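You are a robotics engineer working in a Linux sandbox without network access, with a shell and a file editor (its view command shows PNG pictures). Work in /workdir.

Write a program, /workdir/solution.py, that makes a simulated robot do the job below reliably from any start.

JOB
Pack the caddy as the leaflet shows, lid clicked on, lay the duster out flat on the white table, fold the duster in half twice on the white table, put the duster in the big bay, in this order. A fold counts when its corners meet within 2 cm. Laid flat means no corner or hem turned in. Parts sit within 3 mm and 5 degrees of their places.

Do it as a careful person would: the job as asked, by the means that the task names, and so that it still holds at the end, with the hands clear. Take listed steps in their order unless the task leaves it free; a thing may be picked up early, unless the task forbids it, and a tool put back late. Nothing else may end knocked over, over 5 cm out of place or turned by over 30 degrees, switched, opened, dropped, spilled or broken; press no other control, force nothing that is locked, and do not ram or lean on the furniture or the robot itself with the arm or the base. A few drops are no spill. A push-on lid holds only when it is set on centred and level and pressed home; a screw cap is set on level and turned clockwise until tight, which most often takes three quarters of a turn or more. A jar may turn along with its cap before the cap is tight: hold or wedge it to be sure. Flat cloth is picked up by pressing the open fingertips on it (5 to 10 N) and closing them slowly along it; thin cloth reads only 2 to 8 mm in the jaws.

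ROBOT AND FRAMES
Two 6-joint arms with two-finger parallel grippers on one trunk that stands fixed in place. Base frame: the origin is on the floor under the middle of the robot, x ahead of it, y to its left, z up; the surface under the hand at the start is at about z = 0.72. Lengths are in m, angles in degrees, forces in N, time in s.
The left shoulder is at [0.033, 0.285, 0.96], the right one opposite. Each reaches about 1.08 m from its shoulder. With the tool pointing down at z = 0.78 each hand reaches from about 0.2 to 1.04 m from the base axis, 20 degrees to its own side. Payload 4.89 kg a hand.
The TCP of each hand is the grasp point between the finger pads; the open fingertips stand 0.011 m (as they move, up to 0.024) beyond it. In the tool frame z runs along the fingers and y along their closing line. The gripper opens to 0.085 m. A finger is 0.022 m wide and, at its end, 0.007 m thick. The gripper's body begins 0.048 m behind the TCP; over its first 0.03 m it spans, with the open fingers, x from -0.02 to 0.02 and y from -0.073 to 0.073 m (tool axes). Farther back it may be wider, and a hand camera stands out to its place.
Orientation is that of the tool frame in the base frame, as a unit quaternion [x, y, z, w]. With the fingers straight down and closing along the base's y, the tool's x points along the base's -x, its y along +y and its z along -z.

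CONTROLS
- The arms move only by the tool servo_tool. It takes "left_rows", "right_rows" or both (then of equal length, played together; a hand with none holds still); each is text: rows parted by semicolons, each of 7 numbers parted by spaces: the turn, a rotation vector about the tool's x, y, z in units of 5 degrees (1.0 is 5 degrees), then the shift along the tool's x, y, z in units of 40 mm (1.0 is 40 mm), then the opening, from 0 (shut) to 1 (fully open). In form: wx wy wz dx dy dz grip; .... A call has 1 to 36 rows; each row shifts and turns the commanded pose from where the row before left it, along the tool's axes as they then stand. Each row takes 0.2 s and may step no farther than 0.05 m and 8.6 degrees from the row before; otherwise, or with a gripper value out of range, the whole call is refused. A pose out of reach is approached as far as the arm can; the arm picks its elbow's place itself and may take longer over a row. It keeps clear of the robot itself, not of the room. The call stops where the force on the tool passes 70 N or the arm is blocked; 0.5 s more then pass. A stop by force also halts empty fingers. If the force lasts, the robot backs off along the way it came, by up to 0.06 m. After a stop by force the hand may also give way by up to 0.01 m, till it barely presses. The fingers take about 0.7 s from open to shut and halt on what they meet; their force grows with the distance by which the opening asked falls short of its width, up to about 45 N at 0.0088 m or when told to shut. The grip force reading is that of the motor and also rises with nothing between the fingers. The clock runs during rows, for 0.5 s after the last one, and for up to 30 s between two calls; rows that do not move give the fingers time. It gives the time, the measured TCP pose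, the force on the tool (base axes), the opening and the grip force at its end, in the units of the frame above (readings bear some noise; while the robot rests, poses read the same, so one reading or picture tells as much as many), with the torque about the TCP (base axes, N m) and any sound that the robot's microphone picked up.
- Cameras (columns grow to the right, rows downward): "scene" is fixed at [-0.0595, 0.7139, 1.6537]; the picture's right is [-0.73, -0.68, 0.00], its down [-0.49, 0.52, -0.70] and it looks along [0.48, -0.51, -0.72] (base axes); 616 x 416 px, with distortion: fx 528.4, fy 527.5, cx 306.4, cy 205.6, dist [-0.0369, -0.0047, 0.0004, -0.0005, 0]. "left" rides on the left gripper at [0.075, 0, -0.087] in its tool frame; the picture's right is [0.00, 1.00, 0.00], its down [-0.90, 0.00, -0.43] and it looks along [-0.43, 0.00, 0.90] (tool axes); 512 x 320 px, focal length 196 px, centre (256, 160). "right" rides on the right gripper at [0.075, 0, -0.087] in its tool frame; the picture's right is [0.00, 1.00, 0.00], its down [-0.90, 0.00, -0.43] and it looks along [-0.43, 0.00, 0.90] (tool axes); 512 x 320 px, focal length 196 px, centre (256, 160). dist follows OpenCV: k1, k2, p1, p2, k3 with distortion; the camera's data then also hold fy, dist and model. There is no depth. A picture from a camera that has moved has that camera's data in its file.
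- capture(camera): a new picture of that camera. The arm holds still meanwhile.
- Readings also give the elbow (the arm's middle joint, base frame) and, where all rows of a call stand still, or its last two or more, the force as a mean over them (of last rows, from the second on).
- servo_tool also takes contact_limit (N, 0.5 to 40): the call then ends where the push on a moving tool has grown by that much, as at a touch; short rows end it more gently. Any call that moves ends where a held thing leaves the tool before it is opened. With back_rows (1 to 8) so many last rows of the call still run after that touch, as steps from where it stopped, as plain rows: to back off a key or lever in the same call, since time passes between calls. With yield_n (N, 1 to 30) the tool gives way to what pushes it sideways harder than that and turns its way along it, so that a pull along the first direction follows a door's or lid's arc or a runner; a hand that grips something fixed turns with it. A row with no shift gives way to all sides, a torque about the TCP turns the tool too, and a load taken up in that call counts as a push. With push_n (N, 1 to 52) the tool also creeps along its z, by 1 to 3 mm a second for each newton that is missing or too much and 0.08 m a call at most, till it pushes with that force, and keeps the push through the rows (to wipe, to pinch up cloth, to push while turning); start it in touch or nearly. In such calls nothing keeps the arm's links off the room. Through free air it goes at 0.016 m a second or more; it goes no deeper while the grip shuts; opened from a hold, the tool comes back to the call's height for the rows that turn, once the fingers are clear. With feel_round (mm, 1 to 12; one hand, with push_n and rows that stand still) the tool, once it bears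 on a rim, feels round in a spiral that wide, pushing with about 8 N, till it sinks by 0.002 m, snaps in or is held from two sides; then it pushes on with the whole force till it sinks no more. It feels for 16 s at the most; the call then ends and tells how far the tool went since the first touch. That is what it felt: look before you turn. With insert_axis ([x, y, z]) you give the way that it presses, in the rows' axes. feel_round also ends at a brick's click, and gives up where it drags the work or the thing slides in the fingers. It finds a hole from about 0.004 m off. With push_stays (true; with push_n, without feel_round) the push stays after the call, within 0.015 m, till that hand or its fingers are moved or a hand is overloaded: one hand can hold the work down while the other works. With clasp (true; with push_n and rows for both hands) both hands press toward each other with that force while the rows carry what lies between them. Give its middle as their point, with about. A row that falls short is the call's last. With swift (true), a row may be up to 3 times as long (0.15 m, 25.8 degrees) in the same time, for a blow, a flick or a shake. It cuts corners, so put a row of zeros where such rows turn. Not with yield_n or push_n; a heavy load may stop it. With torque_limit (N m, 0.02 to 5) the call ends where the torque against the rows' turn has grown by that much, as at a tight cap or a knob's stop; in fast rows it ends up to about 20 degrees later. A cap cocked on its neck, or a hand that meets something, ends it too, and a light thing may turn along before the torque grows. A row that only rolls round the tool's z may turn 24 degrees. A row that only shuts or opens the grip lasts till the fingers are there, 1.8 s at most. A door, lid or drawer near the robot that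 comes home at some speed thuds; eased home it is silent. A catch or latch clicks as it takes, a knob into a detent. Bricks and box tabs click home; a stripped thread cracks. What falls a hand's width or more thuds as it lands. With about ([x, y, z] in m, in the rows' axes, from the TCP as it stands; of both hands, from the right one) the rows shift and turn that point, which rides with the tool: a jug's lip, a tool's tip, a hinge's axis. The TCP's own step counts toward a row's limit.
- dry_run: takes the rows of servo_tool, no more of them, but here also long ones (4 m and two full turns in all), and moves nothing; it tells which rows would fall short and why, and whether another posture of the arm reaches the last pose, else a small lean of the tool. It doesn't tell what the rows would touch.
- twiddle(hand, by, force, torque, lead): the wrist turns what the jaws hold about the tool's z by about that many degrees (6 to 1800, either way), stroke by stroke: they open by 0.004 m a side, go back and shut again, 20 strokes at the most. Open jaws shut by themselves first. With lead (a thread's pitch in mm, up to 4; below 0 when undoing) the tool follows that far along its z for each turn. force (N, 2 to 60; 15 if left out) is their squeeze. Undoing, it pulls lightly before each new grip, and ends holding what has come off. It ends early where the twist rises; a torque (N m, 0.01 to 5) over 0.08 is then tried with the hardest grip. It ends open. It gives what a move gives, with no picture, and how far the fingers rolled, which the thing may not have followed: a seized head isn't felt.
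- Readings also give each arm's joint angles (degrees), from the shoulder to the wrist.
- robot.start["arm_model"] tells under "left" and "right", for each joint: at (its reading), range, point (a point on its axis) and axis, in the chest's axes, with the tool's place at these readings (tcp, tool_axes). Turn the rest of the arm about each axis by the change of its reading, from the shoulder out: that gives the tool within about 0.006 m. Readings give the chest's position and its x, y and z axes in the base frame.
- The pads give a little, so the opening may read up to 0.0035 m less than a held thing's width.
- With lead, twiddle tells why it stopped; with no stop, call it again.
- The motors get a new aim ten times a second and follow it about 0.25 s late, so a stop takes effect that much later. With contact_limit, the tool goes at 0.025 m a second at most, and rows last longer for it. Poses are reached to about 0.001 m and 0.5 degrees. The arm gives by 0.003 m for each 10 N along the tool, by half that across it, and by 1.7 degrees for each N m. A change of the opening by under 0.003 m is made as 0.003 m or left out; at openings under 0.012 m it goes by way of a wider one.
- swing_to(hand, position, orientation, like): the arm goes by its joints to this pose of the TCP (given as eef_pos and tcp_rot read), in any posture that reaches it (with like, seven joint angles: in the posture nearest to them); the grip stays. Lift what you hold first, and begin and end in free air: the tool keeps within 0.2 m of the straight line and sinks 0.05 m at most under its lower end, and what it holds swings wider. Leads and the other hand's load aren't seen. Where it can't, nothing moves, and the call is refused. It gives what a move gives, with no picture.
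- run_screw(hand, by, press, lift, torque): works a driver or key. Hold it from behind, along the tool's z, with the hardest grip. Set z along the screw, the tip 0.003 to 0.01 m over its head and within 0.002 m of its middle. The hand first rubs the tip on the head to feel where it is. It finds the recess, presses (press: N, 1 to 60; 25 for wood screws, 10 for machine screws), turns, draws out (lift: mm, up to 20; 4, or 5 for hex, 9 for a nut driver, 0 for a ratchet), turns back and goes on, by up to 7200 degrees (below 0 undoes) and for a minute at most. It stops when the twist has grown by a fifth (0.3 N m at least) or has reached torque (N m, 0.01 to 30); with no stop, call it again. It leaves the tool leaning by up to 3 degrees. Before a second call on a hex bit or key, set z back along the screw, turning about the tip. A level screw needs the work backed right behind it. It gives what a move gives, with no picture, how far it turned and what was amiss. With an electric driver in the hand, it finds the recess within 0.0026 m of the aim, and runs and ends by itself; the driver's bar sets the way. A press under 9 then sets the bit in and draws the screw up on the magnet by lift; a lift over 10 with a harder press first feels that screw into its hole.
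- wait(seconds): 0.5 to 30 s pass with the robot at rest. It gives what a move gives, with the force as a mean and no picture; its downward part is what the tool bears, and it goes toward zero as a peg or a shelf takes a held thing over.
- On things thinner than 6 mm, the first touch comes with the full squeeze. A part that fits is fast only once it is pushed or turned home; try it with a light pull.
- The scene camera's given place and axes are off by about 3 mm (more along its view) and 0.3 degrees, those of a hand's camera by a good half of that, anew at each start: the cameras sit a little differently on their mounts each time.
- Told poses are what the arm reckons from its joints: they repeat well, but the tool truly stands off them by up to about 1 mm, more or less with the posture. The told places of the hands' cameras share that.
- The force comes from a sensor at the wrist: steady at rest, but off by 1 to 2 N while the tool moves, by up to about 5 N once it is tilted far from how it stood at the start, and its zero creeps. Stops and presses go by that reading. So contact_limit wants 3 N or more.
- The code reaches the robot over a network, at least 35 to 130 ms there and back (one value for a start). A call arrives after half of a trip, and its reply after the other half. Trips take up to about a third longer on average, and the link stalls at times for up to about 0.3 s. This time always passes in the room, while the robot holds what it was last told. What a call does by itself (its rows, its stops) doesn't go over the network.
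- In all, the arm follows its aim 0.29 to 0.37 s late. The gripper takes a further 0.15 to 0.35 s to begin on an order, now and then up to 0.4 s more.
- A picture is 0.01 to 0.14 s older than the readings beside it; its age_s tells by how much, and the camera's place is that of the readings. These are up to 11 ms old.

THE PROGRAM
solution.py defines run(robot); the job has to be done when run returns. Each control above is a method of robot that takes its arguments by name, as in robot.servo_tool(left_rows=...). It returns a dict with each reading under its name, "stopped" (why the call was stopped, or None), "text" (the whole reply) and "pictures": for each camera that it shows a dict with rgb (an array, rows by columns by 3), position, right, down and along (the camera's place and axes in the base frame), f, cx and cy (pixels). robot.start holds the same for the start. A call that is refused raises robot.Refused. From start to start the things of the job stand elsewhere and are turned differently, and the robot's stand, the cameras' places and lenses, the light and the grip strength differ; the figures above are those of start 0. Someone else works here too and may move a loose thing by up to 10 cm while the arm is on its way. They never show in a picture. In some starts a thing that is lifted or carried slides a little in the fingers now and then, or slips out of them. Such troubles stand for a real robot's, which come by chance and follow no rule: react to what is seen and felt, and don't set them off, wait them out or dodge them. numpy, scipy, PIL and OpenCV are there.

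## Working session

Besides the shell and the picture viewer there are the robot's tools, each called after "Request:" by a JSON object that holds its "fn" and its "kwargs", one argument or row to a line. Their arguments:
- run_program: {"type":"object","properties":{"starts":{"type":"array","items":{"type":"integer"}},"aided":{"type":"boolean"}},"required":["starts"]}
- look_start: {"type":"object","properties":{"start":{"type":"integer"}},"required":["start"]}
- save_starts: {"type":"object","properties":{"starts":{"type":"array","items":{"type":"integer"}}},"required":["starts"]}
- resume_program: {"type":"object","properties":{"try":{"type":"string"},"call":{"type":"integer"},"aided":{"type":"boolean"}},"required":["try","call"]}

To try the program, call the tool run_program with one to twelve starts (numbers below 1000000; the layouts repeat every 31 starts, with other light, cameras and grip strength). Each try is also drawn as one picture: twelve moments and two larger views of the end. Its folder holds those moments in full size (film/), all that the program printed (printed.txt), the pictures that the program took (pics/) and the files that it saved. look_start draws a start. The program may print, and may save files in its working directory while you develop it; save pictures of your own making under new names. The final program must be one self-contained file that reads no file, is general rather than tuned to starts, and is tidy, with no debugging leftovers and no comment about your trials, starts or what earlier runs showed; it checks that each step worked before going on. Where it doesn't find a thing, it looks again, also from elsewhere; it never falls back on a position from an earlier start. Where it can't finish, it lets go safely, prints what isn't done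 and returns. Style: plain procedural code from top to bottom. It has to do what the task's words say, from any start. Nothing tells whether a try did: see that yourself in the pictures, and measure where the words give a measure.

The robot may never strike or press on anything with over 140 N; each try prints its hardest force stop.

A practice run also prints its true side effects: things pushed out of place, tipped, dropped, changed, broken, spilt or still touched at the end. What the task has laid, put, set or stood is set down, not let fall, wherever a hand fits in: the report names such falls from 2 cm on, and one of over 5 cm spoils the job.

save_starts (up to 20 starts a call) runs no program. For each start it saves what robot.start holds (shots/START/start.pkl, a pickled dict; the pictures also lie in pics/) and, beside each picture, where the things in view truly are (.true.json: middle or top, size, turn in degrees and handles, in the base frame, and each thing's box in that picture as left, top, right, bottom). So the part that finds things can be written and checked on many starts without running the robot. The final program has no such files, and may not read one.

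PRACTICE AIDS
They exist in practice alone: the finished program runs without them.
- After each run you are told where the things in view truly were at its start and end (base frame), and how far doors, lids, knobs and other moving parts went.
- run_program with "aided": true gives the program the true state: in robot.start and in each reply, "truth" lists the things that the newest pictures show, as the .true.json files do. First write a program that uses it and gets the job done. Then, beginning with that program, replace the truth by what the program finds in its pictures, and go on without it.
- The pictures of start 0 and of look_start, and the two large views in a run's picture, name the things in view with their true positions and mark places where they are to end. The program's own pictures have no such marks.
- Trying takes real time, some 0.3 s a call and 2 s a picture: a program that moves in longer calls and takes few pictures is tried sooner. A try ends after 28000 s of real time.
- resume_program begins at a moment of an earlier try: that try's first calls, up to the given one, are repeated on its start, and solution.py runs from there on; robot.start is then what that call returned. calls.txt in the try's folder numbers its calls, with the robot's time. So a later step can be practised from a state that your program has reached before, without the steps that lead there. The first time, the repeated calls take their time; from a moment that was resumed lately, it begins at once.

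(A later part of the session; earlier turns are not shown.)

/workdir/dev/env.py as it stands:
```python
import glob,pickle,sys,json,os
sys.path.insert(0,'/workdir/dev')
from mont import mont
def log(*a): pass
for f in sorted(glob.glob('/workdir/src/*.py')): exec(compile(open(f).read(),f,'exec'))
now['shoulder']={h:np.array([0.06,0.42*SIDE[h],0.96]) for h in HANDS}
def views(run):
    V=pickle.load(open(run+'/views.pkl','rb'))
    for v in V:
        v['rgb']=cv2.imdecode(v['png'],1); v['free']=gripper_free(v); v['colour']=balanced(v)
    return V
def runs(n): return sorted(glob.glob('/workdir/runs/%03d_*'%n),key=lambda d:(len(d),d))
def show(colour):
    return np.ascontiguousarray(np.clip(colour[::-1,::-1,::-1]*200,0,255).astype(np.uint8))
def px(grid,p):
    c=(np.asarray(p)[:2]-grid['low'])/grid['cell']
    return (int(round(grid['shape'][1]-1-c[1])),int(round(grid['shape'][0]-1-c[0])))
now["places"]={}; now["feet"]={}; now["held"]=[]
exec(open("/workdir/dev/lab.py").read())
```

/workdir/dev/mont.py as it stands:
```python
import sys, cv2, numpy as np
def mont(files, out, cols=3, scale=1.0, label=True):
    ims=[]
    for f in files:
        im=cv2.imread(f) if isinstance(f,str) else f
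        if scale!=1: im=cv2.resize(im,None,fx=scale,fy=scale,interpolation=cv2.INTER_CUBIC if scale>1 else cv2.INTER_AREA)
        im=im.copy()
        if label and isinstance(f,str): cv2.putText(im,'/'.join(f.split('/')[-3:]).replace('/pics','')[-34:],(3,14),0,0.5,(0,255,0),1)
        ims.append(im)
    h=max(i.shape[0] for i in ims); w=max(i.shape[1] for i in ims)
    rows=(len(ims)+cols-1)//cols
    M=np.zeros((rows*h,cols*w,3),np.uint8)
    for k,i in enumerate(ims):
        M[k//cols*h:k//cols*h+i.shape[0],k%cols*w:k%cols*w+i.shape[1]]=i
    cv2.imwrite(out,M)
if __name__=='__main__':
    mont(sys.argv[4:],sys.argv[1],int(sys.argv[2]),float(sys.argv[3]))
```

```bash
cd /workdir; grep -n "cork\|PRINT" runs/058_start363/log.txt | cut -c1-220 | head -20; cat src/d_packing.py
```

```text
9:FIND cork [0.6471, 0.1259, -90.0] [0.6465, 0.126, -82.2691] 1.0
74:DEPTH cork [0.0008, 0.0005, 0.0113]
76:DEPTH cork [-0.0027, 0.0004, 0.0029]
82:SITS cork [2038.0, 2010.0, 1738.0, 1256.0, 1173.0, 1507.0, 1027.0, 1131.0, 1613.0]


# ---------------------------------------------------------------- finding the way among the things

PACKER = "left"


def gripper_balls(p, gap):
    """The hand as balls: their middles in the base frame and their radii."""
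    half, tip = gap / 2, tip_length(gap)
    balls = [(x, side * (half + 0.004), z, 0.004) for x in (-0.007, 0.0, 0.007) for side in (-1, 1) for z in (tip - 0.004, tip - 0.018)]
    balls += [(0.0, side * y, z, radius) for side in (-1, 1) for y, z, radius in
              ((half + 0.011, tip - 0.036, 0.013), (half / 2 + 0.034, -0.04, 0.016), (0.053, -0.066, 0.02), (0.018, -0.066, 0.02))]
    balls += [(0.0, 0.0, -0.11, 0.042)] + [(0.08, y, -0.1, 0.02) for y in (-0.02, 0.02)]
    balls = np.array(balls)
    return p[:3] + balls[:, :3] @ axes(p).T, balls[:, 3]


def clearance(middles, radii, beside):
    """The least gap between the balls and the known things, other than those named."""
    things = []
    for name, place in now["places"].items():
        if name == "caddy":
            things += [(place, CADDY_SIZE, PLATE_Z, False),
                       (np.append(in_base(place, BAY_MIDDLE), place[2]), (0.23, CADDY_SIZE[1]), WALL_Z, False)] * (name not in beside)
        elif name == "holder":
            things.append((place, HOLDER_SIZE, HOLDER_Z, False))
        elif name not in beside:
            part = PARTS[name]
            things.append((place, part["size"], now["feet"][name] + part["height"], part["round"]))
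    least = 1.0
    for place, size, top, rounded in things:
        local = spun(middles[:, :2] - place[:2], -place[2])
        aside = np.linalg.norm(local, axis=1) - size[0] / 2 if rounded else np.linalg.norm(np.maximum(np.abs(local) - np.array(size) / 2, 0), axis=1)
        least = min(least, (np.hypot(np.maximum(aside, 0), np.maximum(middles[:, 2] - top, 0)) - radii).min())
    if now.get("heap") is not None:
        aside = np.linalg.norm(middles[:, None, :2] - now["heap"], axis=2).min(1)
        least = min(least, (np.hypot(aside, np.maximum(middles[:, 2] - 0.745, 0)) - radii).min() + 0.006)
    return least


def way_round(a, b):
    """The level stations from pose a to pose b that keep the hand away from the leaflet behind the caddy."""
    caddy = now["places"]["caddy"]
    local = [spun(p[:2] - caddy[:2], -caddy[2]) for p in (a, b)]
    if max(local[0][0], local[1][0]) < 0.1 or max(local[0][1], local[1][1]) < -0.2:
        return [a, b]
    corner = in_base(caddy, [0.05, min(local[0][1], local[1][1])])
    return [a, np.concatenate([corner, (a[2:] + b[2:]) / 2]), b]


def travel(robot, p, **options):
    """Bring the empty packing hand to a pose, over the top of everything on the table."""
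    here = where(PACKER)
    z = max(0.86, here[2], p[2])
    stations = way_round(at_height(here, z), at_height(p, z)) if length(here[:2] - p[:2]) > 0.03 else []
    go(robot, {PACKER: [leaned_to_reach(PACKER, station) for station in stations] + [p]}, rest=1, **options)


def look_over(robot, spot, height=0.45):
    p = viewpoint(PACKER, np.array(spot, float), height)
    here = where(PACKER)
    go(robot, {PACKER: [leaned_to_reach(PACKER, at_height(here, max(here[2], min(p[2], 1.05)))), p],
               "right": [at_height(where("right"), max(1.0, where("right")[2])), rest_pose("right")]}, rest=1, opening=FULL_OPEN)
    return snap(robot, PACKER)


# ---------------------------------------------------------------- looking for things

def find_caddy(robot):
    """Find the caddy from high above, and give the views that were taken."""
    views = []
    for spot in ((0.44, 0.12), (0.68, 0.08), (0.6, 0.35), (0.6, -0.15)):
        views.append(look_over(robot, spot))
        place = find_thing(views, "caddy", (0.25, -0.3), (1.0, 0.7), (4, 2)) if len(views) > 1 else None
        if place is not None:
            now["places"]["caddy"] = place
            return views
    raise Trouble("the caddy is not to be seen")


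def find_parts(robot, names, views=()):
    """Find loose things from high above, looking from more places while any is missing."""
    caddy, views, missing = now["places"]["caddy"], list(views), list(names)
    if len(views) < 2 or caddy[0] > 0.6:
        views.append(look_over(robot, caddy[:2] + [0.12, -0.24]))
    for spot in ((-0.08, -0.24), (0.2, -0.3), (0.0, -0.45), (0.0, 0.0), None):
        for name in list(missing):
            place = find_thing(views, name, caddy[:2] + [-0.2, -0.6], caddy[:2] + [0.38, -0.11], (3, 2))
            if place is not None:
                missing.remove(name)
                note_place(views, name, place)
        if not missing:
            outline = duster_outline(views, caddy[:2] + [0.0, -0.46])
            now["heap"] = None if outline is None else outline[::10]
            return
        if spot:
            views = views[-1:] + [look_over(robot, caddy[:2] + spot, 0.4)]
    raise Trouble("the %s is not to be seen" % missing[0])


def note_place(views, name, place):
    if name == "holder":
        fill_holder(views, place)
    else:
        now["places"][name], now["feet"][name] = place, TABLE_Z


def caddy_views(views, held=()):
    hiding = [standing_solid(name, 0.003) for name in now["packed"]] + list(held)
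    return [covered(view, hiding) for view in views]


def learn_camera(robot):
    """See the pockets from three sides, which tells how the hand's camera really sits on its mount."""
    for _ in range(3):
        caddy = now["places"]["caddy"]
        views = []
        for yaw in (-80, 0, 100):
            travel(robot, leaned_to_reach(PACKER, pose(in_base(caddy, [-0.1, -0.01]), 0.82, yaw)))
            views.append(snap(robot, PACKER))
        fit = fit_outlines(caddy_views(views), caddy, outline_model("caddy"), (10, 5, 2, 2), ["mount"])
        log("MOUNT", fit["mount"], fit["match"], fit["place"])  # dev
        if fit["match"] > 0.8:
            now["places"]["caddy"], now["mount"][PACKER] = fit["place"], now["mount"][PACKER] + fit["mount"]
            return
        find_caddy(robot)
    raise Trouble("the caddy's pockets do not show clearly")


# ---------------------------------------------------------------- taking a part

def hold_of(p, xy, foot):
    """A hand's pose as it would be if the part that it grips stood at the origin and the hand headed along x."""
    return pose(spun(p[:2] - xy, -p[3]), p[2] - foot, 0.0, spun(p[4:], -p[3]))


def holding_at(hold, place, z):
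    """The hand's pose that puts the foot of the held part at a place."""
    return pose(in_base(place, hold[:2]), z + hold[2], place[2], spun(hold[4:], place[2]))


def held_foot(hold, p):
    return np.append(p[:2] - spun(hold[:2], p[3]), p[3]), p[2] - hold[2]


def seated_pose(name, hold):
    """The hand's pose that seats a part. The stick goes in with the jaws across the row of pockets."""
    return holding_at(hold, seat_of(name) + [0, 0, -90 if name == "stick" else 0], PARTS[name]["rest"])


def plan_grasp(name):
    """The pose and opening for taking a part, clear of its neighbours and with the least lean, and what it will read.

    A cork that is only in reach by its ends is taken so, to be brought nearer."""
    part, place, foot = PARTS[name], now["places"][name], now["feet"][name]
    options = []
    for yaw in np.arange(-110, 151, 10) if part["round"] else wrap(place[2], 90) + np.arange(-90, 181, 90):
        by_ends = name == "cork" and abs(wrap(yaw - place[2], 180)) > 45
        thick = part["size"][0 if by_ends else 1]
        for p in level_poses(PACKER, place[:2], foot + part["grip"], yaw, thick, most=40):
            if by_ends or reachable(PACKER, seated_pose(name, hold_of(p, place[:2], foot))):
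                for spare in (0.024, 0.012):
                    room = min(clearance(*gripper_balls(raised(p, up), thick + spare), [name]) for up in (0.0, 0.015))
                    cost = abs(yaw - 20) / 200 + length(p[4:]) / 25 + max(0.0, 0.008 - room) / 0.003 + (0.024 - spare) * 40
                    options.append((cost + 2 * by_ends, p, thick + spare, thick))
                break
    if not options:
        raise Trouble("the %s is out of reach" % name)
    return min(options, key=lambda option: option[0])[1:]


def hover_over(name, p):
    return leaned_to_reach(PACKER, at_height(p, max(p[2] + 0.03, now["feet"][name] + PARTS[name]["height"] + 0.042)))


def look_closely(robot, name):
    """Hover over a part till it is seen right under the hand. Gives the plan to take it, or None."""
    slim = name in ("brush", "stick")
    for _ in range(4):
        p = plan_grasp(name)[0]
        over, views = hover_over(name, p), []
        for yaw in (math.copysign(65, 40 - p[3]), 0)[not slim:]:
            travel(robot, leaned_to_reach(PACKER, over + [0, 0, 0, yaw, 0, 0]), opening=FULL_OPEN)
            views.append(snap(robot, PACKER))
        sought = "holder" if name in now["in holder"] else name
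        if sought in TOPS:
            known = now["places"][sought]
            fit = fit_outlines(views[-1:], known, outline_model(sought), (9, 4, 2))
            place = fit["place"] if fit["match"] > 0.85 else find_thing(views[-1:], sought, known[:2] - 0.14, known[:2] + 0.14, (7, 3, 2))
            if place is None:
                find_parts(robot, [sought])
                continue
            note_place(views, sought, place)
        if slim:
            fit = fit_outlines(views, now["places"][name], outline_model(name, now["feet"][name]), (5, 2, 2))
            log("SLIM", name, fit["place"] - now["places"][name], fit["match"])  # dev
            if fit["match"] < 0.55:
                continue
            now["places"][name] = fit["place"] if sought == name else np.append(fit["place"][:2], now["places"][name][2])
        grasp = plan_grasp(name)
        if length(grasp[0][:2] - over[:2]) < 0.012:
            if ("colours", name) not in now:
                learn_colours(views, name)
            return grasp
    return None


def holds():
    return abs(width(PACKER) - now["thick"]) < 0.004


def grip_at(robot, p, over, gap, thick, doubt=0.004):
    """Go from a pose over a part down onto it and shut the jaws. Tells whether they hold it; if not, they come back."""
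    now["thick"] = thick
    go(robot, {PACKER: over}, opening=gap, rest=1)
    if not move(robot, {PACKER: p}, contact_limit=5, rest=1) or miss(PACKER, p) < 0.005:
        set_jaws(robot, [PACKER], max(0.0, thick - 0.012), 3)
        move(robot, {PACKER: where(PACKER)}, opening=0.0)
        now["felt"] = width(PACKER)
        if abs(width(PACKER) - thick) < doubt:
            now["thick"] = width(PACKER) if doubt > 0.004 else thick
            return True
    set_jaws(robot, [PACKER], gap)
    move(robot, {PACKER: np.atleast_2d(over)[::-1]})
    return False


def take(robot, name):
    """Grip a part that stands on the table or in the holder. Gives the hold, or None."""
    for _ in range(3):
        grasp = look_closely(robot, name)
        if grasp is None:
            break
        p, gap, thick = grasp
        top = now["feet"][name] + PARTS[name]["height"]
        if grip_at(robot, p, [hover_over(name, p), at_height(p, max(p[2], top + 0.03))], gap, thick):
            grip, place = where(PACKER), now["places"][name]
            across = toward(grip[3] + 90)
            return hold_of(grip, place[:2] + across * ((grip[:2] - place[:2]) @ across + now["jaws off"]), now["feet"][name])
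    return None


# ---------------------------------------------------------------- putting a part in

def carry(robot, name, load, goal):
    """Carry a load, given as points in the tool's axes, to a pose, as low as the things on the way allow.

    Tells whether it is still held."""
    here = where(PACKER)
    stations = way_round(here, at_height(goal, here[2]))
    route = np.vstack([np.linspace(a, b, 20) for a, b in zip(stations, stations[1:])])
    for p in route:
        while p[2] < 0.9:
            points = p[:3] + load @ axes(p).T
            if min(clearance(*gripper_balls(p, now["thick"]), [name]), clearance(points, 0.0, [name]), points[:, 2].min() - TABLE_Z) > 0.01:
                break
            p[2] += 0.003
    route[:, 2] = np.maximum.accumulate(ndimage.maximum_filter1d(route[:, 2], 5))
    stopped = move(robot, {PACKER: route[0]}, speed=0.08) or move(robot, {PACKER: [*route, goal]}, speed=0.15, rest=1)
    if stopped and holds():
        move(robot, {PACKER: [at_height(where(PACKER), route[-1, 2]), route[-1], goal]}, speed=0.1, rest=1)
    if holds() and miss(PACKER, goal) > 0.008:
        raise Trouble("the %s could not be carried to its place" % name)
    return holds()


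def load_of(name, hold):
    return (part_solid(name, 0.0)[::5 if PARTS[name]["round"] else 1] - hold[:3]) @ axes(hold)


def note_caddy(place):
    now["places"]["caddy"] = place
    now["places"].update({name: seat_of(name) for name in now["packed"]})


def refit_caddy(view, hiding):
    """Correct the caddy's place from a close view. Tells whether it showed there."""
    fit = refit(caddy_views([view], hiding), now["places"]["caddy"], outline_model("caddy"))
    log("CADDY", fit["place"] - now["places"]["caddy"], fit["match"])  # dev
    shows = fit["match"] > (0.5 if length(fit["place"][:2] - now["places"]["caddy"][:2]) < 0.003 else 0.75)
    if shows:
        note_caddy(fit["place"])
    return shows


def aim(robot, name, hold):
    """Hold the part over its seat and see the two together. Gives the hold as it is seen, or None if the part is no longer held.

    A part that has slid far in the jaws is set down."""
    for _ in range(4):
        over = raised(seated_pose(name, hold), 0.024 if name == "lid" else 0.036)
        if not carry(robot, name, load_of(name, hold), over):
            return None
        view = snap(robot, PACKER)
        place, foot = held_foot(hold, view["pose"])
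        if name in ("tin", "lid"):
            fit = refit([view], place, outline_model(name, foot), ["rise"])
            off = spun(fit["place"][:2] - place[:2], -place[2])
            log("HELD", name, off, fit["rise"], fit["match"])  # dev
            if fit["match"] > 0.7:
                hold = hold - [*off, fit["rise"], 0, 0, 0]
                if length(off) > 0.005 or fit["rise"] < -0.007:
                    set_down(robot, name, load_of(name, hold), turned_about(hold, (0, 40)))
                    return None
                now["jaws off"] = np.clip(now["jaws off"] + off[1], -0.002, 0.002)
        if refit_caddy(view, [in_base(place, part_solid(name, foot, 0.004))]):
            return hold
        if move(robot, {PACKER: leaned_to_reach(PACKER, raised(over, 0.1))}, rest=1):
            return None
        spot = now["places"]["caddy"][:2]
        place, foot = held_foot(hold, where(PACKER))
        view = covered(snap(robot, PACKER), [in_base(place, part_solid(name, foot, 0.004))])
        place = find_thing([view], "caddy", spot - 0.14, spot + 0.14, (8, 4, 2))
        if place is not None:
            note_caddy(place)
    raise Trouble("the caddy does not show clearly")


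def lower_in(robot, name, seated):
    """Lower the held part into its seat, feeling round if it meets the rim. Tells whether it got past the rim."""
    rim = 0.006 if name == "lid" else PLATE_Z - FLOOR_Z
    move(robot, {PACKER: [at_height(seated, where(PACKER)[2] - 0.006), raised(seated, -0.003)]}, contact_limit=5)
    for radius, enough in ((2, 0.003), (4, rim - 0.0035)):
        log("DEPTH", name, where(PACKER)[:3] - seated[:3])  # dev
        if where(PACKER)[2] - seated[2] > enough and holds():
            down = (axes(where(PACKER)).T @ [0.0, 0.0, -1.0]).tolist()
            play(robot, {PACKER: [(where(PACKER), 0.0)] * 2}, push_n=12, feel_round=radius, insert_axis=down)
    return where(PACKER)[2] - seated[2] < rim - 0.002 and holds()


def release(robot, rise):
    """Open the jaws a little and draw them up off the part."""
    set_jaws(robot, [PACKER], now["thick"] + 0.009)
    move(robot, {PACKER: leaned_to_reach(PACKER, raised(where(PACKER), rise))}, speed=0.12)
    set_jaws(robot, [PACKER], FULL_OPEN)


def set_down(robot, name, load, grips):
    """Stand the load on a clear spot of the table, the hand turned as one of these poses. Gives the spot, or None."""
    options = []
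    for grip in grips:
        points = load @ axes(grip).T
        for spot in in_base(now["places"]["caddy"], grid_places(make_grid((-0.12, -0.33), (0.17, -0.16), 0.025)).reshape(-1, 2)):
            p = np.concatenate([spot - points.mean(0)[:2], [TABLE_Z - points[:, 2].min()], grip[3:]])
            if reachable(PACKER, p) and reachable(PACKER, raised(p, 0.03)):
                room = min(0.06, clearance(with_height([spot], TABLE_Z), 0.0, [name]) - 0.02, 3 * clearance(*gripper_balls(p, now["thick"] + 0.01), [name]))
                options.append((0.05 * abs(length(spot - now["shoulder"][PACKER][:2]) - 0.6) + abs(grip[3]) / 20000 - room, p, spot))
    if not options:
        raise Trouble("there is no room to set the %s down" % name)
    _, p, spot = min(options, key=lambda option: option[0])
    if not carry(robot, name, load, raised(p, 0.018)):
        return None
    move(robot, {PACKER: raised(p, -0.012)}, contact_limit=4)
    release(robot, PARTS[name]["height"] + 0.02)
    return spot


def turned_about(p, yaws):
    return [pose(p, p[2], yaw, spun(p[4:], yaw - p[3])) for yaw in yaws]


# ---------------------------------------------------------------- when a part has got away

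def look_for(robot, name):
    """Find how a part lies that is not where it should be, beginning under the hand."""
    spot = tips(PACKER)[:2]
    caddy = now["places"]["caddy"]
    for reach, z, yaws in ((0.1, 0.86, (-60, 25, 110)), (0.3, 1.08, (-60, 25, 110)), (0.1, 0.86, (-90, 0, 90)), (0.4, 1.08, (-90, 0, 90))):
        stand = spot if z < 1 else in_base(caddy, [-0.05, -0.14])
        views = []
        for yaw in yaws:
            travel(robot, leaned_to_reach(PACKER, pose(np.minimum(stand, [caddy[0] + 0.05, 9]) if stand[1] > caddy[1] - 0.18 else stand, z, yaw)), opening=FULL_OPEN)
            views.append(snap(robot, PACKER))
        lie = find_lie(views, name, stand, reach)
        if lie is not None and z < 1 and length(lie[:2] - spot) < 0.07:
            refit_caddy(views[1], [lying(np.vstack(pieces_of(name)) * 1.2, lie)])
            return lie
        spot = spot if lie is None else lie[:2]
    raise Trouble("the %s got away and is not to be seen" % name)


def own_axes(name, lie):
    """A part's axes as it lies, turned over if it is the same either way up, and its tilt.

    The cork is nearly square in section: it counts as being on its side only if the jaws last found it so."""
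    frame = turn(lie[3:])
    if name == "cork" and (abs(frame[2, 1]) > abs(frame[2, 2])) != (0.026 < now["felt"] < 0.0315):
        frame = frame @ turn([90, 0, 0])
    if name in ("cork", "stick") and frame[2, 2] < 0:
        frame = frame * [1, -1, -1]
    return frame, math.degrees(math.acos(np.clip(frame[2, 2], -1, 1)))


def bring_to_table(robot, name, lie):
    """Grip a part however it lies and set it on the table, tipped upright if the hand has room to lean."""
    frame, tilt = own_axes(name, lie)
    corners = lying(np.vstack(pieces_of(name)), lie)
    tipping = 0.0 if tilt < 35 else min(tilt, 112.0 if name == "lid" else 90.0)
    if tipping and tilt < 150:
        headings = heading(frame[:, 2]) + np.array([0, 180])
    else:
        headings = np.arange(0, 360, 20) if PARTS[name]["round"] else heading(frame[:, 0]) + np.arange(0, 360, 90)
    options = []
    for yaw in wrap(headings - 20) + 20:
        way = toward(yaw) * (-1 if tilt >= 150 or toward(yaw) @ frame[:2, 2] > 0 else 1)
        thick = np.ptp(corners[:, :2] @ toward(yaw + 90))
        for lean, tipped in ((0.55 * tipping, tipping), (0.0, 0.0), (15.0, 0.0), (-15.0, 0.0), (30.0, 0.0), (-30.0, 0.0)):
            spot = lie[:2] + way * min(0.008, PARTS[name]["height"] / 2 - 0.008) * tipped / 90
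            for depth in (0.012, 0.002):
                p = tips_pose(spot, max(corners[:, 2].min() + 0.002, lie[2] - depth), yaw, way * lean, thick)
                gap = min(FULL_OPEN, thick + 0.018)
                balls = gripper_balls(p, gap)
                if reachable(PACKER, p) and (balls[0][:, 2] - balls[1])[-2:].min() > TABLE_Z + 0.025:
                    cost = max(0.0, 0.004 - clearance(*balls, [name])) / 0.001 + 2 * (tipped < tipping) + abs(lean) / 200 + abs(yaw) / 400 - 30 * depth
                    options.append((cost, p, gap, thick, p - [0, 0, 0, 0, *(way * tipped)]))
    if not options:
        raise Trouble("the %s lies out of reach" % name)
    _, p, gap, thick, tipped = min(options, key=lambda option: option[0])
    log("BRING", name, tilt, _, p, thick, tipped[4:])  # dev
    travel(robot, leaned_to_reach(PACKER, raised(p, 0.09)), opening=gap)
    if grip_at(robot, p, raised(p, corners[:, 2].max() - lie[2] + 0.025), gap, thick, 0.009):
        p = where(PACKER)
        if not move(robot, {PACKER: raised(p, 0.004 + 0.035 * (miss(PACKER, tipped) > 0.02))}, speed=0.08):
            set_down(robot, name, (corners - p[:3]) @ axes(p), turned_about(tipped, (-45, 0, 45, 90, 135)))


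def recover(robot, name):
    """Find a part that got away and stand it on the table again. Tells whether it turned out to sit in its seat."""
    part = PARTS[name]
    now["in holder"].discard(name)
    for _ in range(6):
        set_jaws(robot, [PACKER], min(FULL_OPEN, width(PACKER) + 0.01))
        move(robot, {PACKER: leaned_to_reach(PACKER, at_height(where(PACKER), max(0.86, where(PACKER)[2])))}, speed=0.12)
        lie = look_for(robot, name)
        frame, tilt = own_axes(name, lie)
        foot = lie[2] - part["height"] / 2
        now["places"][name], now["feet"][name] = np.append(lie[:2], wrap(heading(frame[:, 0]), 180)), TABLE_Z
        if tilt < 12 and length(lie[:2] - seat_of(name)[:2]) < 0.004 and foot < part["rest"] + 0.004:
            return True
        if tilt < 25 and foot < TABLE_Z + 0.008 and clearance(with_height([lie], TABLE_Z), 0.0, list(PARTS)) > part["size"][1] / 2:
            return False
        bring_to_table(robot, name, lie)
    raise Trouble("the %s could not be stood up again" % name)


# ---------------------------------------------------------------- packing

def sits_right(robot, name):
    """Look at a part that was just let go in its seat: the cork by its colour, the others by their outlines."""
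    view, rest = snap(robot, PACKER), PARTS[name]["rest"]
    refit_caddy(view, [in_base(seat_of(name), part_solid(name, rest, 0.004))])
    if name == "cork":
        views = with_likeness([view], name)
        scores = [lie_score(views, pieces_of(name), upright_lie(name, seat_of(name) + [*aside, 0.0], rest))[0]
                  for aside in [(0.0, 0.0)] + [toward(way) * 0.009 for way in range(0, 360, 45)]]
        log("SITS", name, np.array(scores).round())  # dev
        return scores[0] > 0 and np.argmax(scores) == 0
    fit = fit_outlines([view], seat_of(name), outline_model(name, rest), (5, 2))
    log("SITS", name, fit["place"] - seat_of(name), fit["match"])  # dev
    return fit["match"] > 0.4 and length(fit["place"][:2] - seat_of(name)[:2]) < 0.0035


def press_lid(robot):
    """Press the lid home with the shut fingertips. Tells whether it clicked."""
    top = PARTS["lid"]["rest"] + PARTS["lid"]["height"]
    p = level_pose(PACKER, seat_of("lid")[:2], top + 0.003, 0.0, 0.0)
    go(robot, {PACKER: raised(p, 0.015)}, opening=0.0, rest=2)
    for push in (28, 40):
        go(robot, {PACKER: p}, speed=0.08)
        play(robot, {PACKER: [(p, 0.0)] * 10}, push_n=push)
        move(robot, {PACKER: raised(p, 0.015)}, speed=0.08)
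        if now["clicks"]:
            return True
    return False


def put_in(robot, name):
    """One try to take a part and seat it. Tells whether it now sits in its seat."""
    hold = take(robot, name)
    if hold is None:
        if ("colours", name) not in now or name in now["in holder"]:
            raise Trouble("the %s could not be gripped" % name)
        return recover(robot, name)
    now["in holder"].discard(name)
    now["clicks"] = 0
    by_ends = now["thick"] > PARTS[name]["size"][1]
    for _ in range(0 if by_ends else 2):
        hold = aim(robot, name, hold)
        if hold is None:
            return recover(robot, name)
        if lower_in(robot, name, seated_pose(name, hold)):
            release(robot, PARTS[name]["height"] - PARTS[name]["grip"] + 0.025)
            return sits_right(robot, name) or recover(robot, name)
        if not holds():
            return recover(robot, name)
    set_down(robot, name, load_of(name, hold), turned_about(hold, (-50, 130) if by_ends else (0, 40)))
    return recover(robot, name)


def pack(robot, name):
    for _ in range(6):
        if put_in(robot, name):
            now["places"][name], now["feet"][name] = seat_of(name), PARTS[name]["rest"]
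            if name != "lid" or press_lid(robot):
                now["packed"].append(name)
                return
            bring_to_table(robot, name, look_for(robot, name))
            recover(robot, name)
    raise Trouble("the %s would not go into its place" % name)


def pack_caddy(robot):
    views = find_caddy(robot)
    find_parts(robot, ("holder", "cork", "tin", "lid"), views)
    learn_camera(robot)
    for name in PARTS:
        pack(robot, name)
```

```bash
cd /workdir; sed -n 64,100p runs/058_start363/log.txt | cut -c1-200; cd dev; cat > t.py <<'E'
from env import *
V=views('/workdir/runs/058_start363')
ims=[]
for i,v in enumerate(V[:40]):
    t=v['truth'].get('cork block')
    print(i,v['call'],v['who'][:2],t and {k:t[k] for k in t if k in('middle','turn','tilt','top')})
    if i>22: break
E
python3 t.py | cut -c1-200
```

```text
#46 capture 12 left look_closely<take<put_in [[0.797, -0.071, 0.722], [0.771, -0.167, 0.721], [0.765, -0.033, 0.768], [0.674, 0.001, 0.721]] 0.2 0.793
#47 79.5 grip_at<take   L2[0.6443 0.1264 0.7801|97.7 -0.2 0.1] F[0.1, 0.4, 0.6] w0.0592
#48 81.4 grip_at<take<put_in {'contact_limit': 5}  L2[0.6436 0.1258 0.7594|97.7 -0.2 0.1] F[0.2, 0.2, 0.8] w0.0592
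#49 83.4 set_jaws<grip_at<take<put_in   L3[0.6435 0.1257 0.7594|98.2 0.1 0.5] F[0.4, 0.2, 1.2] w0.0347
#50 84.4 grip_at<take<put_in   L1[0.6435 0.1257 0.7594|98.2 0.1 0.5] F[0.2, 0.0, 1.1] w0.0347
#51 85.5 carry<aim<put_in   L1[0.6431 0.1258 0.7715|98.2 0.1 0.4] F[-0.4, 0.2, 0.1] w0.0347
#52 89.4 carry<aim<put_in   L15[0.5462 0.3674 0.8005|0.1 0.2 -0.5] F[0.1, -0.1, -0.5] w0.0347
#53 capture 13 left aim<put_in<pack [[0.797, -0.071, 0.722], [0.771, -0.167, 0.721], [0.765, -0.033, 0.768], [0.674, 0.001, 0.721]] 0.2 0.793
CADDY [-0.0003, 0.0, 0.0247] 0.9172
#54 91.6 lower_in<put_in<pack {'contact_limit': 5}  L1[0.5458 0.3676 0.7767|0.1 0.9 -0.3] F[-0.4, 0.0, 0.2] w0.0347 stopped in row 1 (left hand): the force on the tool changed by as much as was asked;
DEPTH cork [0.0008, 0.0005, 0.0113]
#55 97.4 lower_in<put_in<pack<pack_caddy {'push_n': 12, 'feel_round': 2, 'insert_axis': [0.015992816531576665, 0.006015554848941177, 0.9998540108032005]}  L2[0.5423 0.3675 0.7683|-0.5 2.9 0.1] F[0.0, 
DEPTH cork [-0.0027, 0.0004, 0.0029]
#56 98.8 set_jaws<release<put_in<pack   L1[0.5423 0.3674 0.7683|-0.5 2.9 0.1] F[-0.4, -0.6, 1.1] w0.0441
#57 100.0 release<put_in<pack   L2[0.5419 0.3676 0.8070|-0.5 2.9 0.1] F[0.1, 0.4, -0.1] w0.0441
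#58 102.3 set_jaws<release<put_in<pack   L1[0.5421 0.3676 0.8071|-0.5 2.9 0.1] F[0.1, 0.2, 0.0] w0.0851
#59 capture 14 left sits_right<put_in<pack [[0.797, -0.071, 0.722], [0.771, -0.167, 0.721], [0.765, -0.033, 0.768], [0.674, 0.001, 0.721]] 0.2 0.793
CADDY [0.0006, -0.0001, -0.0176] 0.9176
SITS cork [2038.0, 2010.0, 1738.0, 1256.0, 1173.0, 1507.0, 1027.0, 1131.0, 1613.0]
#60 106.4 travel<look_closely   L15[0.7577 0.1482 0.8514|84.9 0.2 -0.1] F[-0.7, 0.4, 0.8] w0.0851
#61 capture 15 left look_closely<take<put_in [[0.797, -0.071, 0.722], [0.771, -0.167, 0.721], [0.765, -0.033, 0.768], [0.674, 0.001, 0.721]] 0.2 0.793
#62 109.4 travel<look_closely   L10[0.7585 0.1489 0.8508|20.0 0.1 0.0] F[-0.6, -0.2, 0.6] w0.0851
#63 capture 16 left look_closely<take<put_in [[0.797, -0.071, 0.722], [0.771, -0.167, 0.721], [0.765, -0.033, 0.768], [0.674, 0.001, 0.721]] 0.2 0.793
FIND holder [0.7764, 0.1357, -30.0] [0.7783, 0.137, -25.9412] 0.8426
SLIM brush [-0.0009, 0.0, 0.2431] 0.9375
#64 111.8 grip_at<take   L2[0.7545 0.1474 0.8396|20.1 -0.0 0.1] F[-0.4, 0.8, 0.8] w0.0399
#65 115.6 grip_at<take<put_in {'contact_limit': 5}  L3[0.7548 0.1477 0.7704|20.1 -0.0 0.1] F[-0.6, 0.1, 0.5] w0.0399
#66 117.4 set_jaws<grip_at<take<put_in   L3[0.7548 0.1477 0.7704|19.7 -0.0 0.1] F[-0.5, 0.3, 0.6] w0.0157
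#67 118.4 grip_at<take<put_in   L1[0.7548 0.1477 0.7704|19.7 -0.0 0.1] F[-0.6, 0.3, 0.6] w0.0157
#68 119.8 carry<aim<put_in   L2[0.7549 0.1476 0.7975|19.7 -0.0 0.1] F[-0.3, 0.3, 0.1] w0.0157
#69 122.8 carry<aim<put_in   L11[0.5458 0.2768 0.8085|0.3 -0.3 -0.1] F[0.1, -0.3, -0.5] w0.0157
#70 capture 17 left aim<put_in<pack [[0.797, -0.071, 0.722], [0.771, -0.167, 0.721], [0.765, -0.033, 0.768], [0.674, 0.001, 0.721]] 0.2 0.793
CADDY [-0.0002, -0.0006, -0.056] 0.9378
#71 125.6 lower_in<put_in<pack {'contact_limit': 5}  L1[0.5456 0.2767 0.7712|-0.2 0.2 -0.0] F[-0.3, 0.0, 0.9] w0.0157 stopped in row 1 (left hand): the force on the tool changed by as much as was aske
DEPTH brush [0.0002, 0.0002, -0.0002]
DEPTH brush [0.0002, 0.0002, -0.0002]
#72 127.0 set_jaws<release<put_in<pack   L1[0.5456 0.2767 0.7711|-0.2 0.2 -0.0] F[-0.6, 0.1, 0.7] w0.0248
0 2 ['look_over', 'find_caddy'] {'tilt': 0}
1 4 ['look_over', 'find_caddy'] {'tilt': 0}
2 6 ['look_over', 'find_parts'] {'tilt': 0}
3 8 ['learn_camera', 'pack_caddy'] {'tilt': 0}
4 10 ['learn_camera', 'pack_caddy'] {'tilt': 0}
5 12 ['learn_camera', 'pack_caddy'] {'tilt': 0}
6 14 ['look_closely', 'take'] {'tilt': 0}
7 21 ['aim', 'put_in'] {'tilt': 0}
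8 26 ['sits_right', 'put_in'] {'tilt': 0}
9 28 ['look_closely', 'take'] {'tilt': 0}
10 35 ['aim', 'put_in'] {'tilt': 0}
11 40 ['sits_right', 'put_in'] {'tilt': 0}
12 46 ['look_closely', 'take'] {'tilt': 0}
13 53 ['aim', 'put_in'] {'tilt': 1}
14 59 ['sits_right', 'put_in'] {'tilt': 15}
15 61 ['look_closely', 'take'] {'tilt': 15}
16 63 ['look_closely', 'take'] {'tilt': 15}
17 70 ['aim', 'put_in'] {'tilt': 15}
18 75 ['sits_right', 'put_in'] {'tilt': 15}
19 77 ['look_closely', 'take'] {'tilt': 15}
20 79 ['look_closely', 'take'] {'tilt': 15}
21 86 ['aim', 'put_in'] {'tilt': 15}
22 91 ['sits_right', 'put_in'] {'tilt': 15}
23 93 ['overhead', 'find_work_spot'] {'tilt': 15}
```

```bash
cd /workdir; grep "^#55 " runs/058_start363/log.txt | cut -c200-700; grep -h "DEPTH cork" runs/05[68]_*/log.txt runs/01[68]_*/log.txt | awk '{print $3,$4,$5}' | tr '\n' ' '; cd dev; cat > t.py <<'E'
from env import *
V=views('/workdir/runs/058_start363')
for i in (12,13,14): print(V[i]['truth']['cork block'], V[i]['truth']['polishing caddy'].get('top'),V[i]['truth']['polishing caddy'].get('at'))
W=views('/workdir/runs/058_start362')
a=[V[13]['rgb'],V[14]['rgb']]+[v['rgb'] for v in W if v['who'][0] in('aim','sits_right')][4:6]
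im=np.vstack([np.hstack(a[:2]),np.hstack(a[2:])])
cv2.imwrite('/workdir/view/a.png',cv2.resize(im[...,::-1],None,fx=1.5,fy=1.5,interpolation=cv2.INTER_CUBIC))
E
python3 t.py | cut -c1-400; sed -n 1,110p ../src/c_things.py
```

```text
 0.0, 2.4] w0.0347 the left tool went since the first touch: [-0.0033, -0.0001, -0.007] stopped in row 2 (left hand): it sank and bears again, or is held from two sides; the commanded pose is now the measured one
[0.0002, -0.0002, -0.0001] [0.0002, -0.0002, -0.0001] [0.0008, -0.0001, 0.0091] [0.0001, -0.0008, -0.0001] [-0.0001, 0.0001, 0.0] [-0.0001, 0.0001, 0.0] [0.0002, 0.0001, -0.0001] [0.0002, 0.0001, -0.0001] [0.0001, 0.0005, 0.0002] [0.0001, 0.0005, 0.0002] [0.0003, 0.0001, 0.0] [0.0003, 0.0001, 0.0] [0.0001, -0.0003, 0.0001] [0.0001, -0.0003, 0.0001] [0.0001, 0.0004, 0.0039] [-0.0004, -0.0001, 0.0039] [0.0005, 0.0004, 0.0003] [0.0005, 0.0004, 0.0003] [0.0002, -0.0, -0.0] [0.0002, -0.0, -0.0] [0.0003, -0.0002, 0.0046] [0.0, -0.0007, 0.0045] [-0.0002, -0.0005, 0.0001] [-0.0002, -0.0005, 0.0001] [-0.0003, -0.0001, 0.0092] [0.001, -0.0011, -0.0003] [-0.0005, -0.0004, 0.0099] [0.0005, -0.0012, -0.0002] [0.0003, -0.0005, -0.0003] [0.0003, -0.0005, -0.0003] [0.0001, 0.0002, 0.0] [0.0001, 0.0002, 0.0] [0.0004, -0.0005, 0.0002] [0.0004, -0.0005, 0.0002] [0.0007, 0.0003, 0.0095] [0.0013, -0.0004, -0.0001] [0.0001, -0.0003, 0.0095] [0.001, -0.001, -0.001] [0.0001, 0.0, 0.0] [0.0001, 0.0, 0.0] [-0.0005, -0.0, -0.0005] [-0.0005, -0.0, -0.0005] [-0.0002, -0.0003, 0.0001] [-0.0002, -0.0003, 0.0001] [0.0008, 0.0005, 0.0113] [-0.0027, 0.0004, 0.0029] [-0.0002, -0.0001, 0.0] [-0.0002, -0.0001, 0.0] [0.0004, -0.0001, 0.0] [0.0004, -0.0001, 0.0] [0.0011, -0.0005, 0.0] [0.0011, -0.0005, 0.0] [0.0003, -0.0002, -0.0006] [0.0003, -0.0002, -0.0006] [0.0002,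 0.0001, 0.0004] [0.0002, 0.0001, 0.0004] [0.0003, -0.0005, -0.0002] [0.0003, -0.0005, -0.0002] [0.0001, -0.0002, -0.0001] [0.0001, -0.0002, -0.0001] [0.0002, 0.0003, 0.0] [0.0002, 0.0003, 0.0] [0.0, 0.0005, -0.0001] [0.0, 0.0005, -0.0001] [0.0002, -0.0002, 0.0002] [0.0002, -0.0002, 0.0002] [0.0005, 0.0001, 0.0113] [0.0017, -0.0004, -0.0001] [-0.0005, 0.0001, -0.0001] [-0.0005, 0.0001, -0.0001] [0.0004, 0.0004, -0.0001] [0.0004, 0.0004, -0.0001] [-0.0, -0.0001, 0.0001] [-0.0, -0.0001, 0.0001] [0.0002, 0.0003, -0.0001] [0.0002, 0.0003, -0.0001] [0.0003, -0.0001, 0.0028] [0.0003, -0.0001, 0.0028] [-0.0005, -0.0004, -0.0003] [-0.0005, -0.0004, -0.0003] [-0.0004, -0.0007, 0.0049] [-0.0003, -0.0012, 0.0048] {'name': 'cork block', 'centre': [0.642, 0.126, 0.735], 'size': [0.035, 0.05, 0.03], 'yaw': 8.0, 'tilt': 0, 'foot_top_z': [0.72, 0.75]} None None
{'name': 'cork block', 'centre': [0.546, 0.367, 0.776], 'size': [0.035, 0.05, 0.03], 'yaw': -90.0, 'tilt': 1, 'foot_top_z': [0.761, 0.791]} None None
{'name': 'cork block', 'centre': [0.544, 0.367, 0.747], 'size': [0.035, 0.05, 0.03], 'yaw': -90.0, 'tilt': 15, 'foot_top_z': [0.726, 0.768]} None None


# ---------------------------------------------------------------- the caddy and its parts
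# A place is [x, y, heading of the thing's length]. The caddy's own axes run from its middle
# toward the big bay and to the left; seats are given in them.

FLOOR_Z, PLATE_Z, WALL_Z, HOLDER_Z = 0.726, 0.738, 0.748, 0.74
CADDY_SIZE, HOLDER_SIZE = (0.302, 0.212), (0.09, 0.044)
BAY_MIDDLE = (0.036, 0.0)
PLAY = 0.0012
PARTS = {
    "tin": {"size": (0.052, 0.052), "height": 0.033, "round": True, "grip": 0.016, "seat": (-0.115, 0.070), "rest": FLOOR_Z},
    "lid": {"size": (0.054, 0.054), "height": 0.011, "round": True, "grip": 0.0025, "seat": (-0.115, 0.070), "rest": 0.753},
    "cork": {"size": (0.05, 0.035), "height": 0.03, "round": False, "grip": 0.016, "seat": (-0.115, 0.007), "rest": FLOOR_Z},
    "brush": {"size": (0.016, 0.016), "height": 0.084, "round": True, "grip": 0.022, "seat": (-0.115, -0.083), "rest": FLOOR_Z},
    "stick": {"size": (0.014, 0.014), "height": 0.06, "round": False, "grip": 0.027, "seat": (-0.115, -0.042), "rest": FLOOR_Z},
}

# Mixes of red, green and blue that read higher on a thing than round it. WOOD mixes their logarithms, so shade does not count.
WARM, RED, DARK, BROWN, WOOD = (1.0, 0.0, -1.0), (1.0, -1.6, 0.6), (-0.4, -0.4, -0.2), (0.4, -0.2, -0.8), (0.6, 0.0, -0.6)

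# For each thing's top: its size, its height, and the ranges of its colour's depth and hue.
TOPS = {
    "caddy": (CADDY_SIZE, PLATE_Z, (0.1, 0.5), (0.24, 0.65)),
    "holder": (HOLDER_SIZE, HOLDER_Z, (0.12, 0.4), (0.33, 0.75)),
    "cork": ((0.048, 0.033), 0.75, (0.24, 0.55), (0.34, 0.62)),
    "tin": ((0.046, 0.046), 0.753, (0.3, 0.7), (0.16, 0.4)),
    "lid": ((0.052, 0.052), 0.731, (0.12, 1.0), (0.78, 1.6)),
}


def in_base(place, points):
    points = np.asarray(points, float)
    return np.concatenate([place[:2] + spun(points, place[2]), points[..., 2:]], -1)


def seat_of(name):
    caddy = now["places"]["caddy"]
    return np.append(in_base(caddy, PARTS[name]["seat"]), caddy[2])


def solid(size, levels, rounded=False, middle=(0.0, 0.0)):
    """The corners of an upright box or cylinder, at each of the given heights."""
    unit_shape = [toward(a) for a in range(0, 360, 6)] if rounded else [(1, 1), (-1, 1), (-1, -1), (1, -1)]
    return np.vstack([with_height(np.array(unit_shape) * size / 2 + middle, z) for z in levels])


def part_solid(name, foot, margin=0.0):
    part = PARTS[name]
    return solid(np.array(part["size"]) + 2 * margin, (foot, foot + part["height"] + margin), part["round"])


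def outline_model(name, foot=TABLE_Z):
    """A thing's outlines, each as (corners, colour mix, the faces that are no part of it as (axis, value))."""
    if name == "caddy":
        joint = BAY_MIDDLE[0] - 0.115
        blocks = [solid((0.072, CADDY_SIZE[1]), (TABLE_Z, PLATE_Z), middle=(joint - 0.036, 0.0)),
                  solid((0.23, CADDY_SIZE[1]), (TABLE_Z, WALL_Z), middle=BAY_MIDDLE)]
        pockets = [solid(np.array(part["size"]) + PLAY, (PLATE_Z,), part["round"], part["seat"])
                   for part in PARTS.values() if part["rest"] == FLOOR_Z]
        return [(block, WOOD, [(0, joint)]) for block in blocks] + [(pocket, DARK, []) for pocket in pockets]
    if name == "holder":
        return [(solid(HOLDER_SIZE, (TABLE_Z, HOLDER_Z)), WARM, [])]
    if name == "tin":
        return [(solid((0.047, 0.047), (foot + 0.0332,), True), WARM, [])]
    if name == "brush":
        return [(solid((0.016, 0.016), (foot + 0.02, foot + 0.042), True), RED, [(2, foot + 0.02), (2, foot + 0.042)])]
    if name == "stick":
        return [(solid((0.0136, 0.0136), (foot + 0.022, foot + 0.06)), DARK, [(2, foot + 0.022)])]
    if name == "lid":
        return [(solid((0.0525, 0.0525), (foot, foot + 0.0107), True), RED, [])]
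    bevelled = [solid((0.0475, 0.032), (foot, foot + 0.03)), solid((0.0495, 0.034), (foot + 0.001, foot + 0.029))]
    return [(np.vstack(bevelled), BROWN, [])]


def covered(view, solids):
    """The view, with these solids counted as hiding what lies behind them."""
    hidden = np.zeros(view["free"].shape, np.uint8)
    for corners in solids:
        if ((corners - view["position"]) @ view["along"]).min() > 0.01:
            cv2.fillConvexPoly(hidden, cv2.convexHull(np.round(project(view, corners)).astype(np.int32)), 1)
    return dict(view, free=view["free"] & (hidden == 0))


def sample(picture, pixels):
    return ndimage.map_coordinates(picture.astype(np.float32), [pixels[..., 1], pixels[..., 0]], order=1)


def find_edges(view, place, model, reach):
    """Search the picture across the model's outlines, `reach` pixels either way.

    Gives the model's points, the outward directions there, the pixels of the edges, and which were found."""
    found = []
    for corners, mix, unseen in model:
        pixels = project(view, in_base(place, corners))
        hull = cv2.convexHull(pixels.astype(np.float32), returnPoints=False)[:, 0]
        points, normals = [], []
        for i, j in zip(hull, np.roll(hull, -1)):
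            span = pixels[j] - pixels[i]
            if length(span) > 2000 or any(np.allclose(corners[[i, j], axis], value) for axis, value in unseen):
                continue
            count = max(1, int(length(span) / 2))
            shares = ((np.arange(count) + 0.5) / count)[slice(1, -1) if count > 4 else slice(None)]
            points += [corners[i] + share * (corners[j] - corners[i]) for share in shares]
            normals += [-leftward(unit(span))] * len(shares)
        if not points:
            continue
        points, normals = np.array(points), np.array(normals)
        steps = np.arange(-reach - 1.5, reach + 1.6, 0.25)
        across = project(view, in_base(place, points))[:, None] + steps[:, None] * normals[:, None]
```

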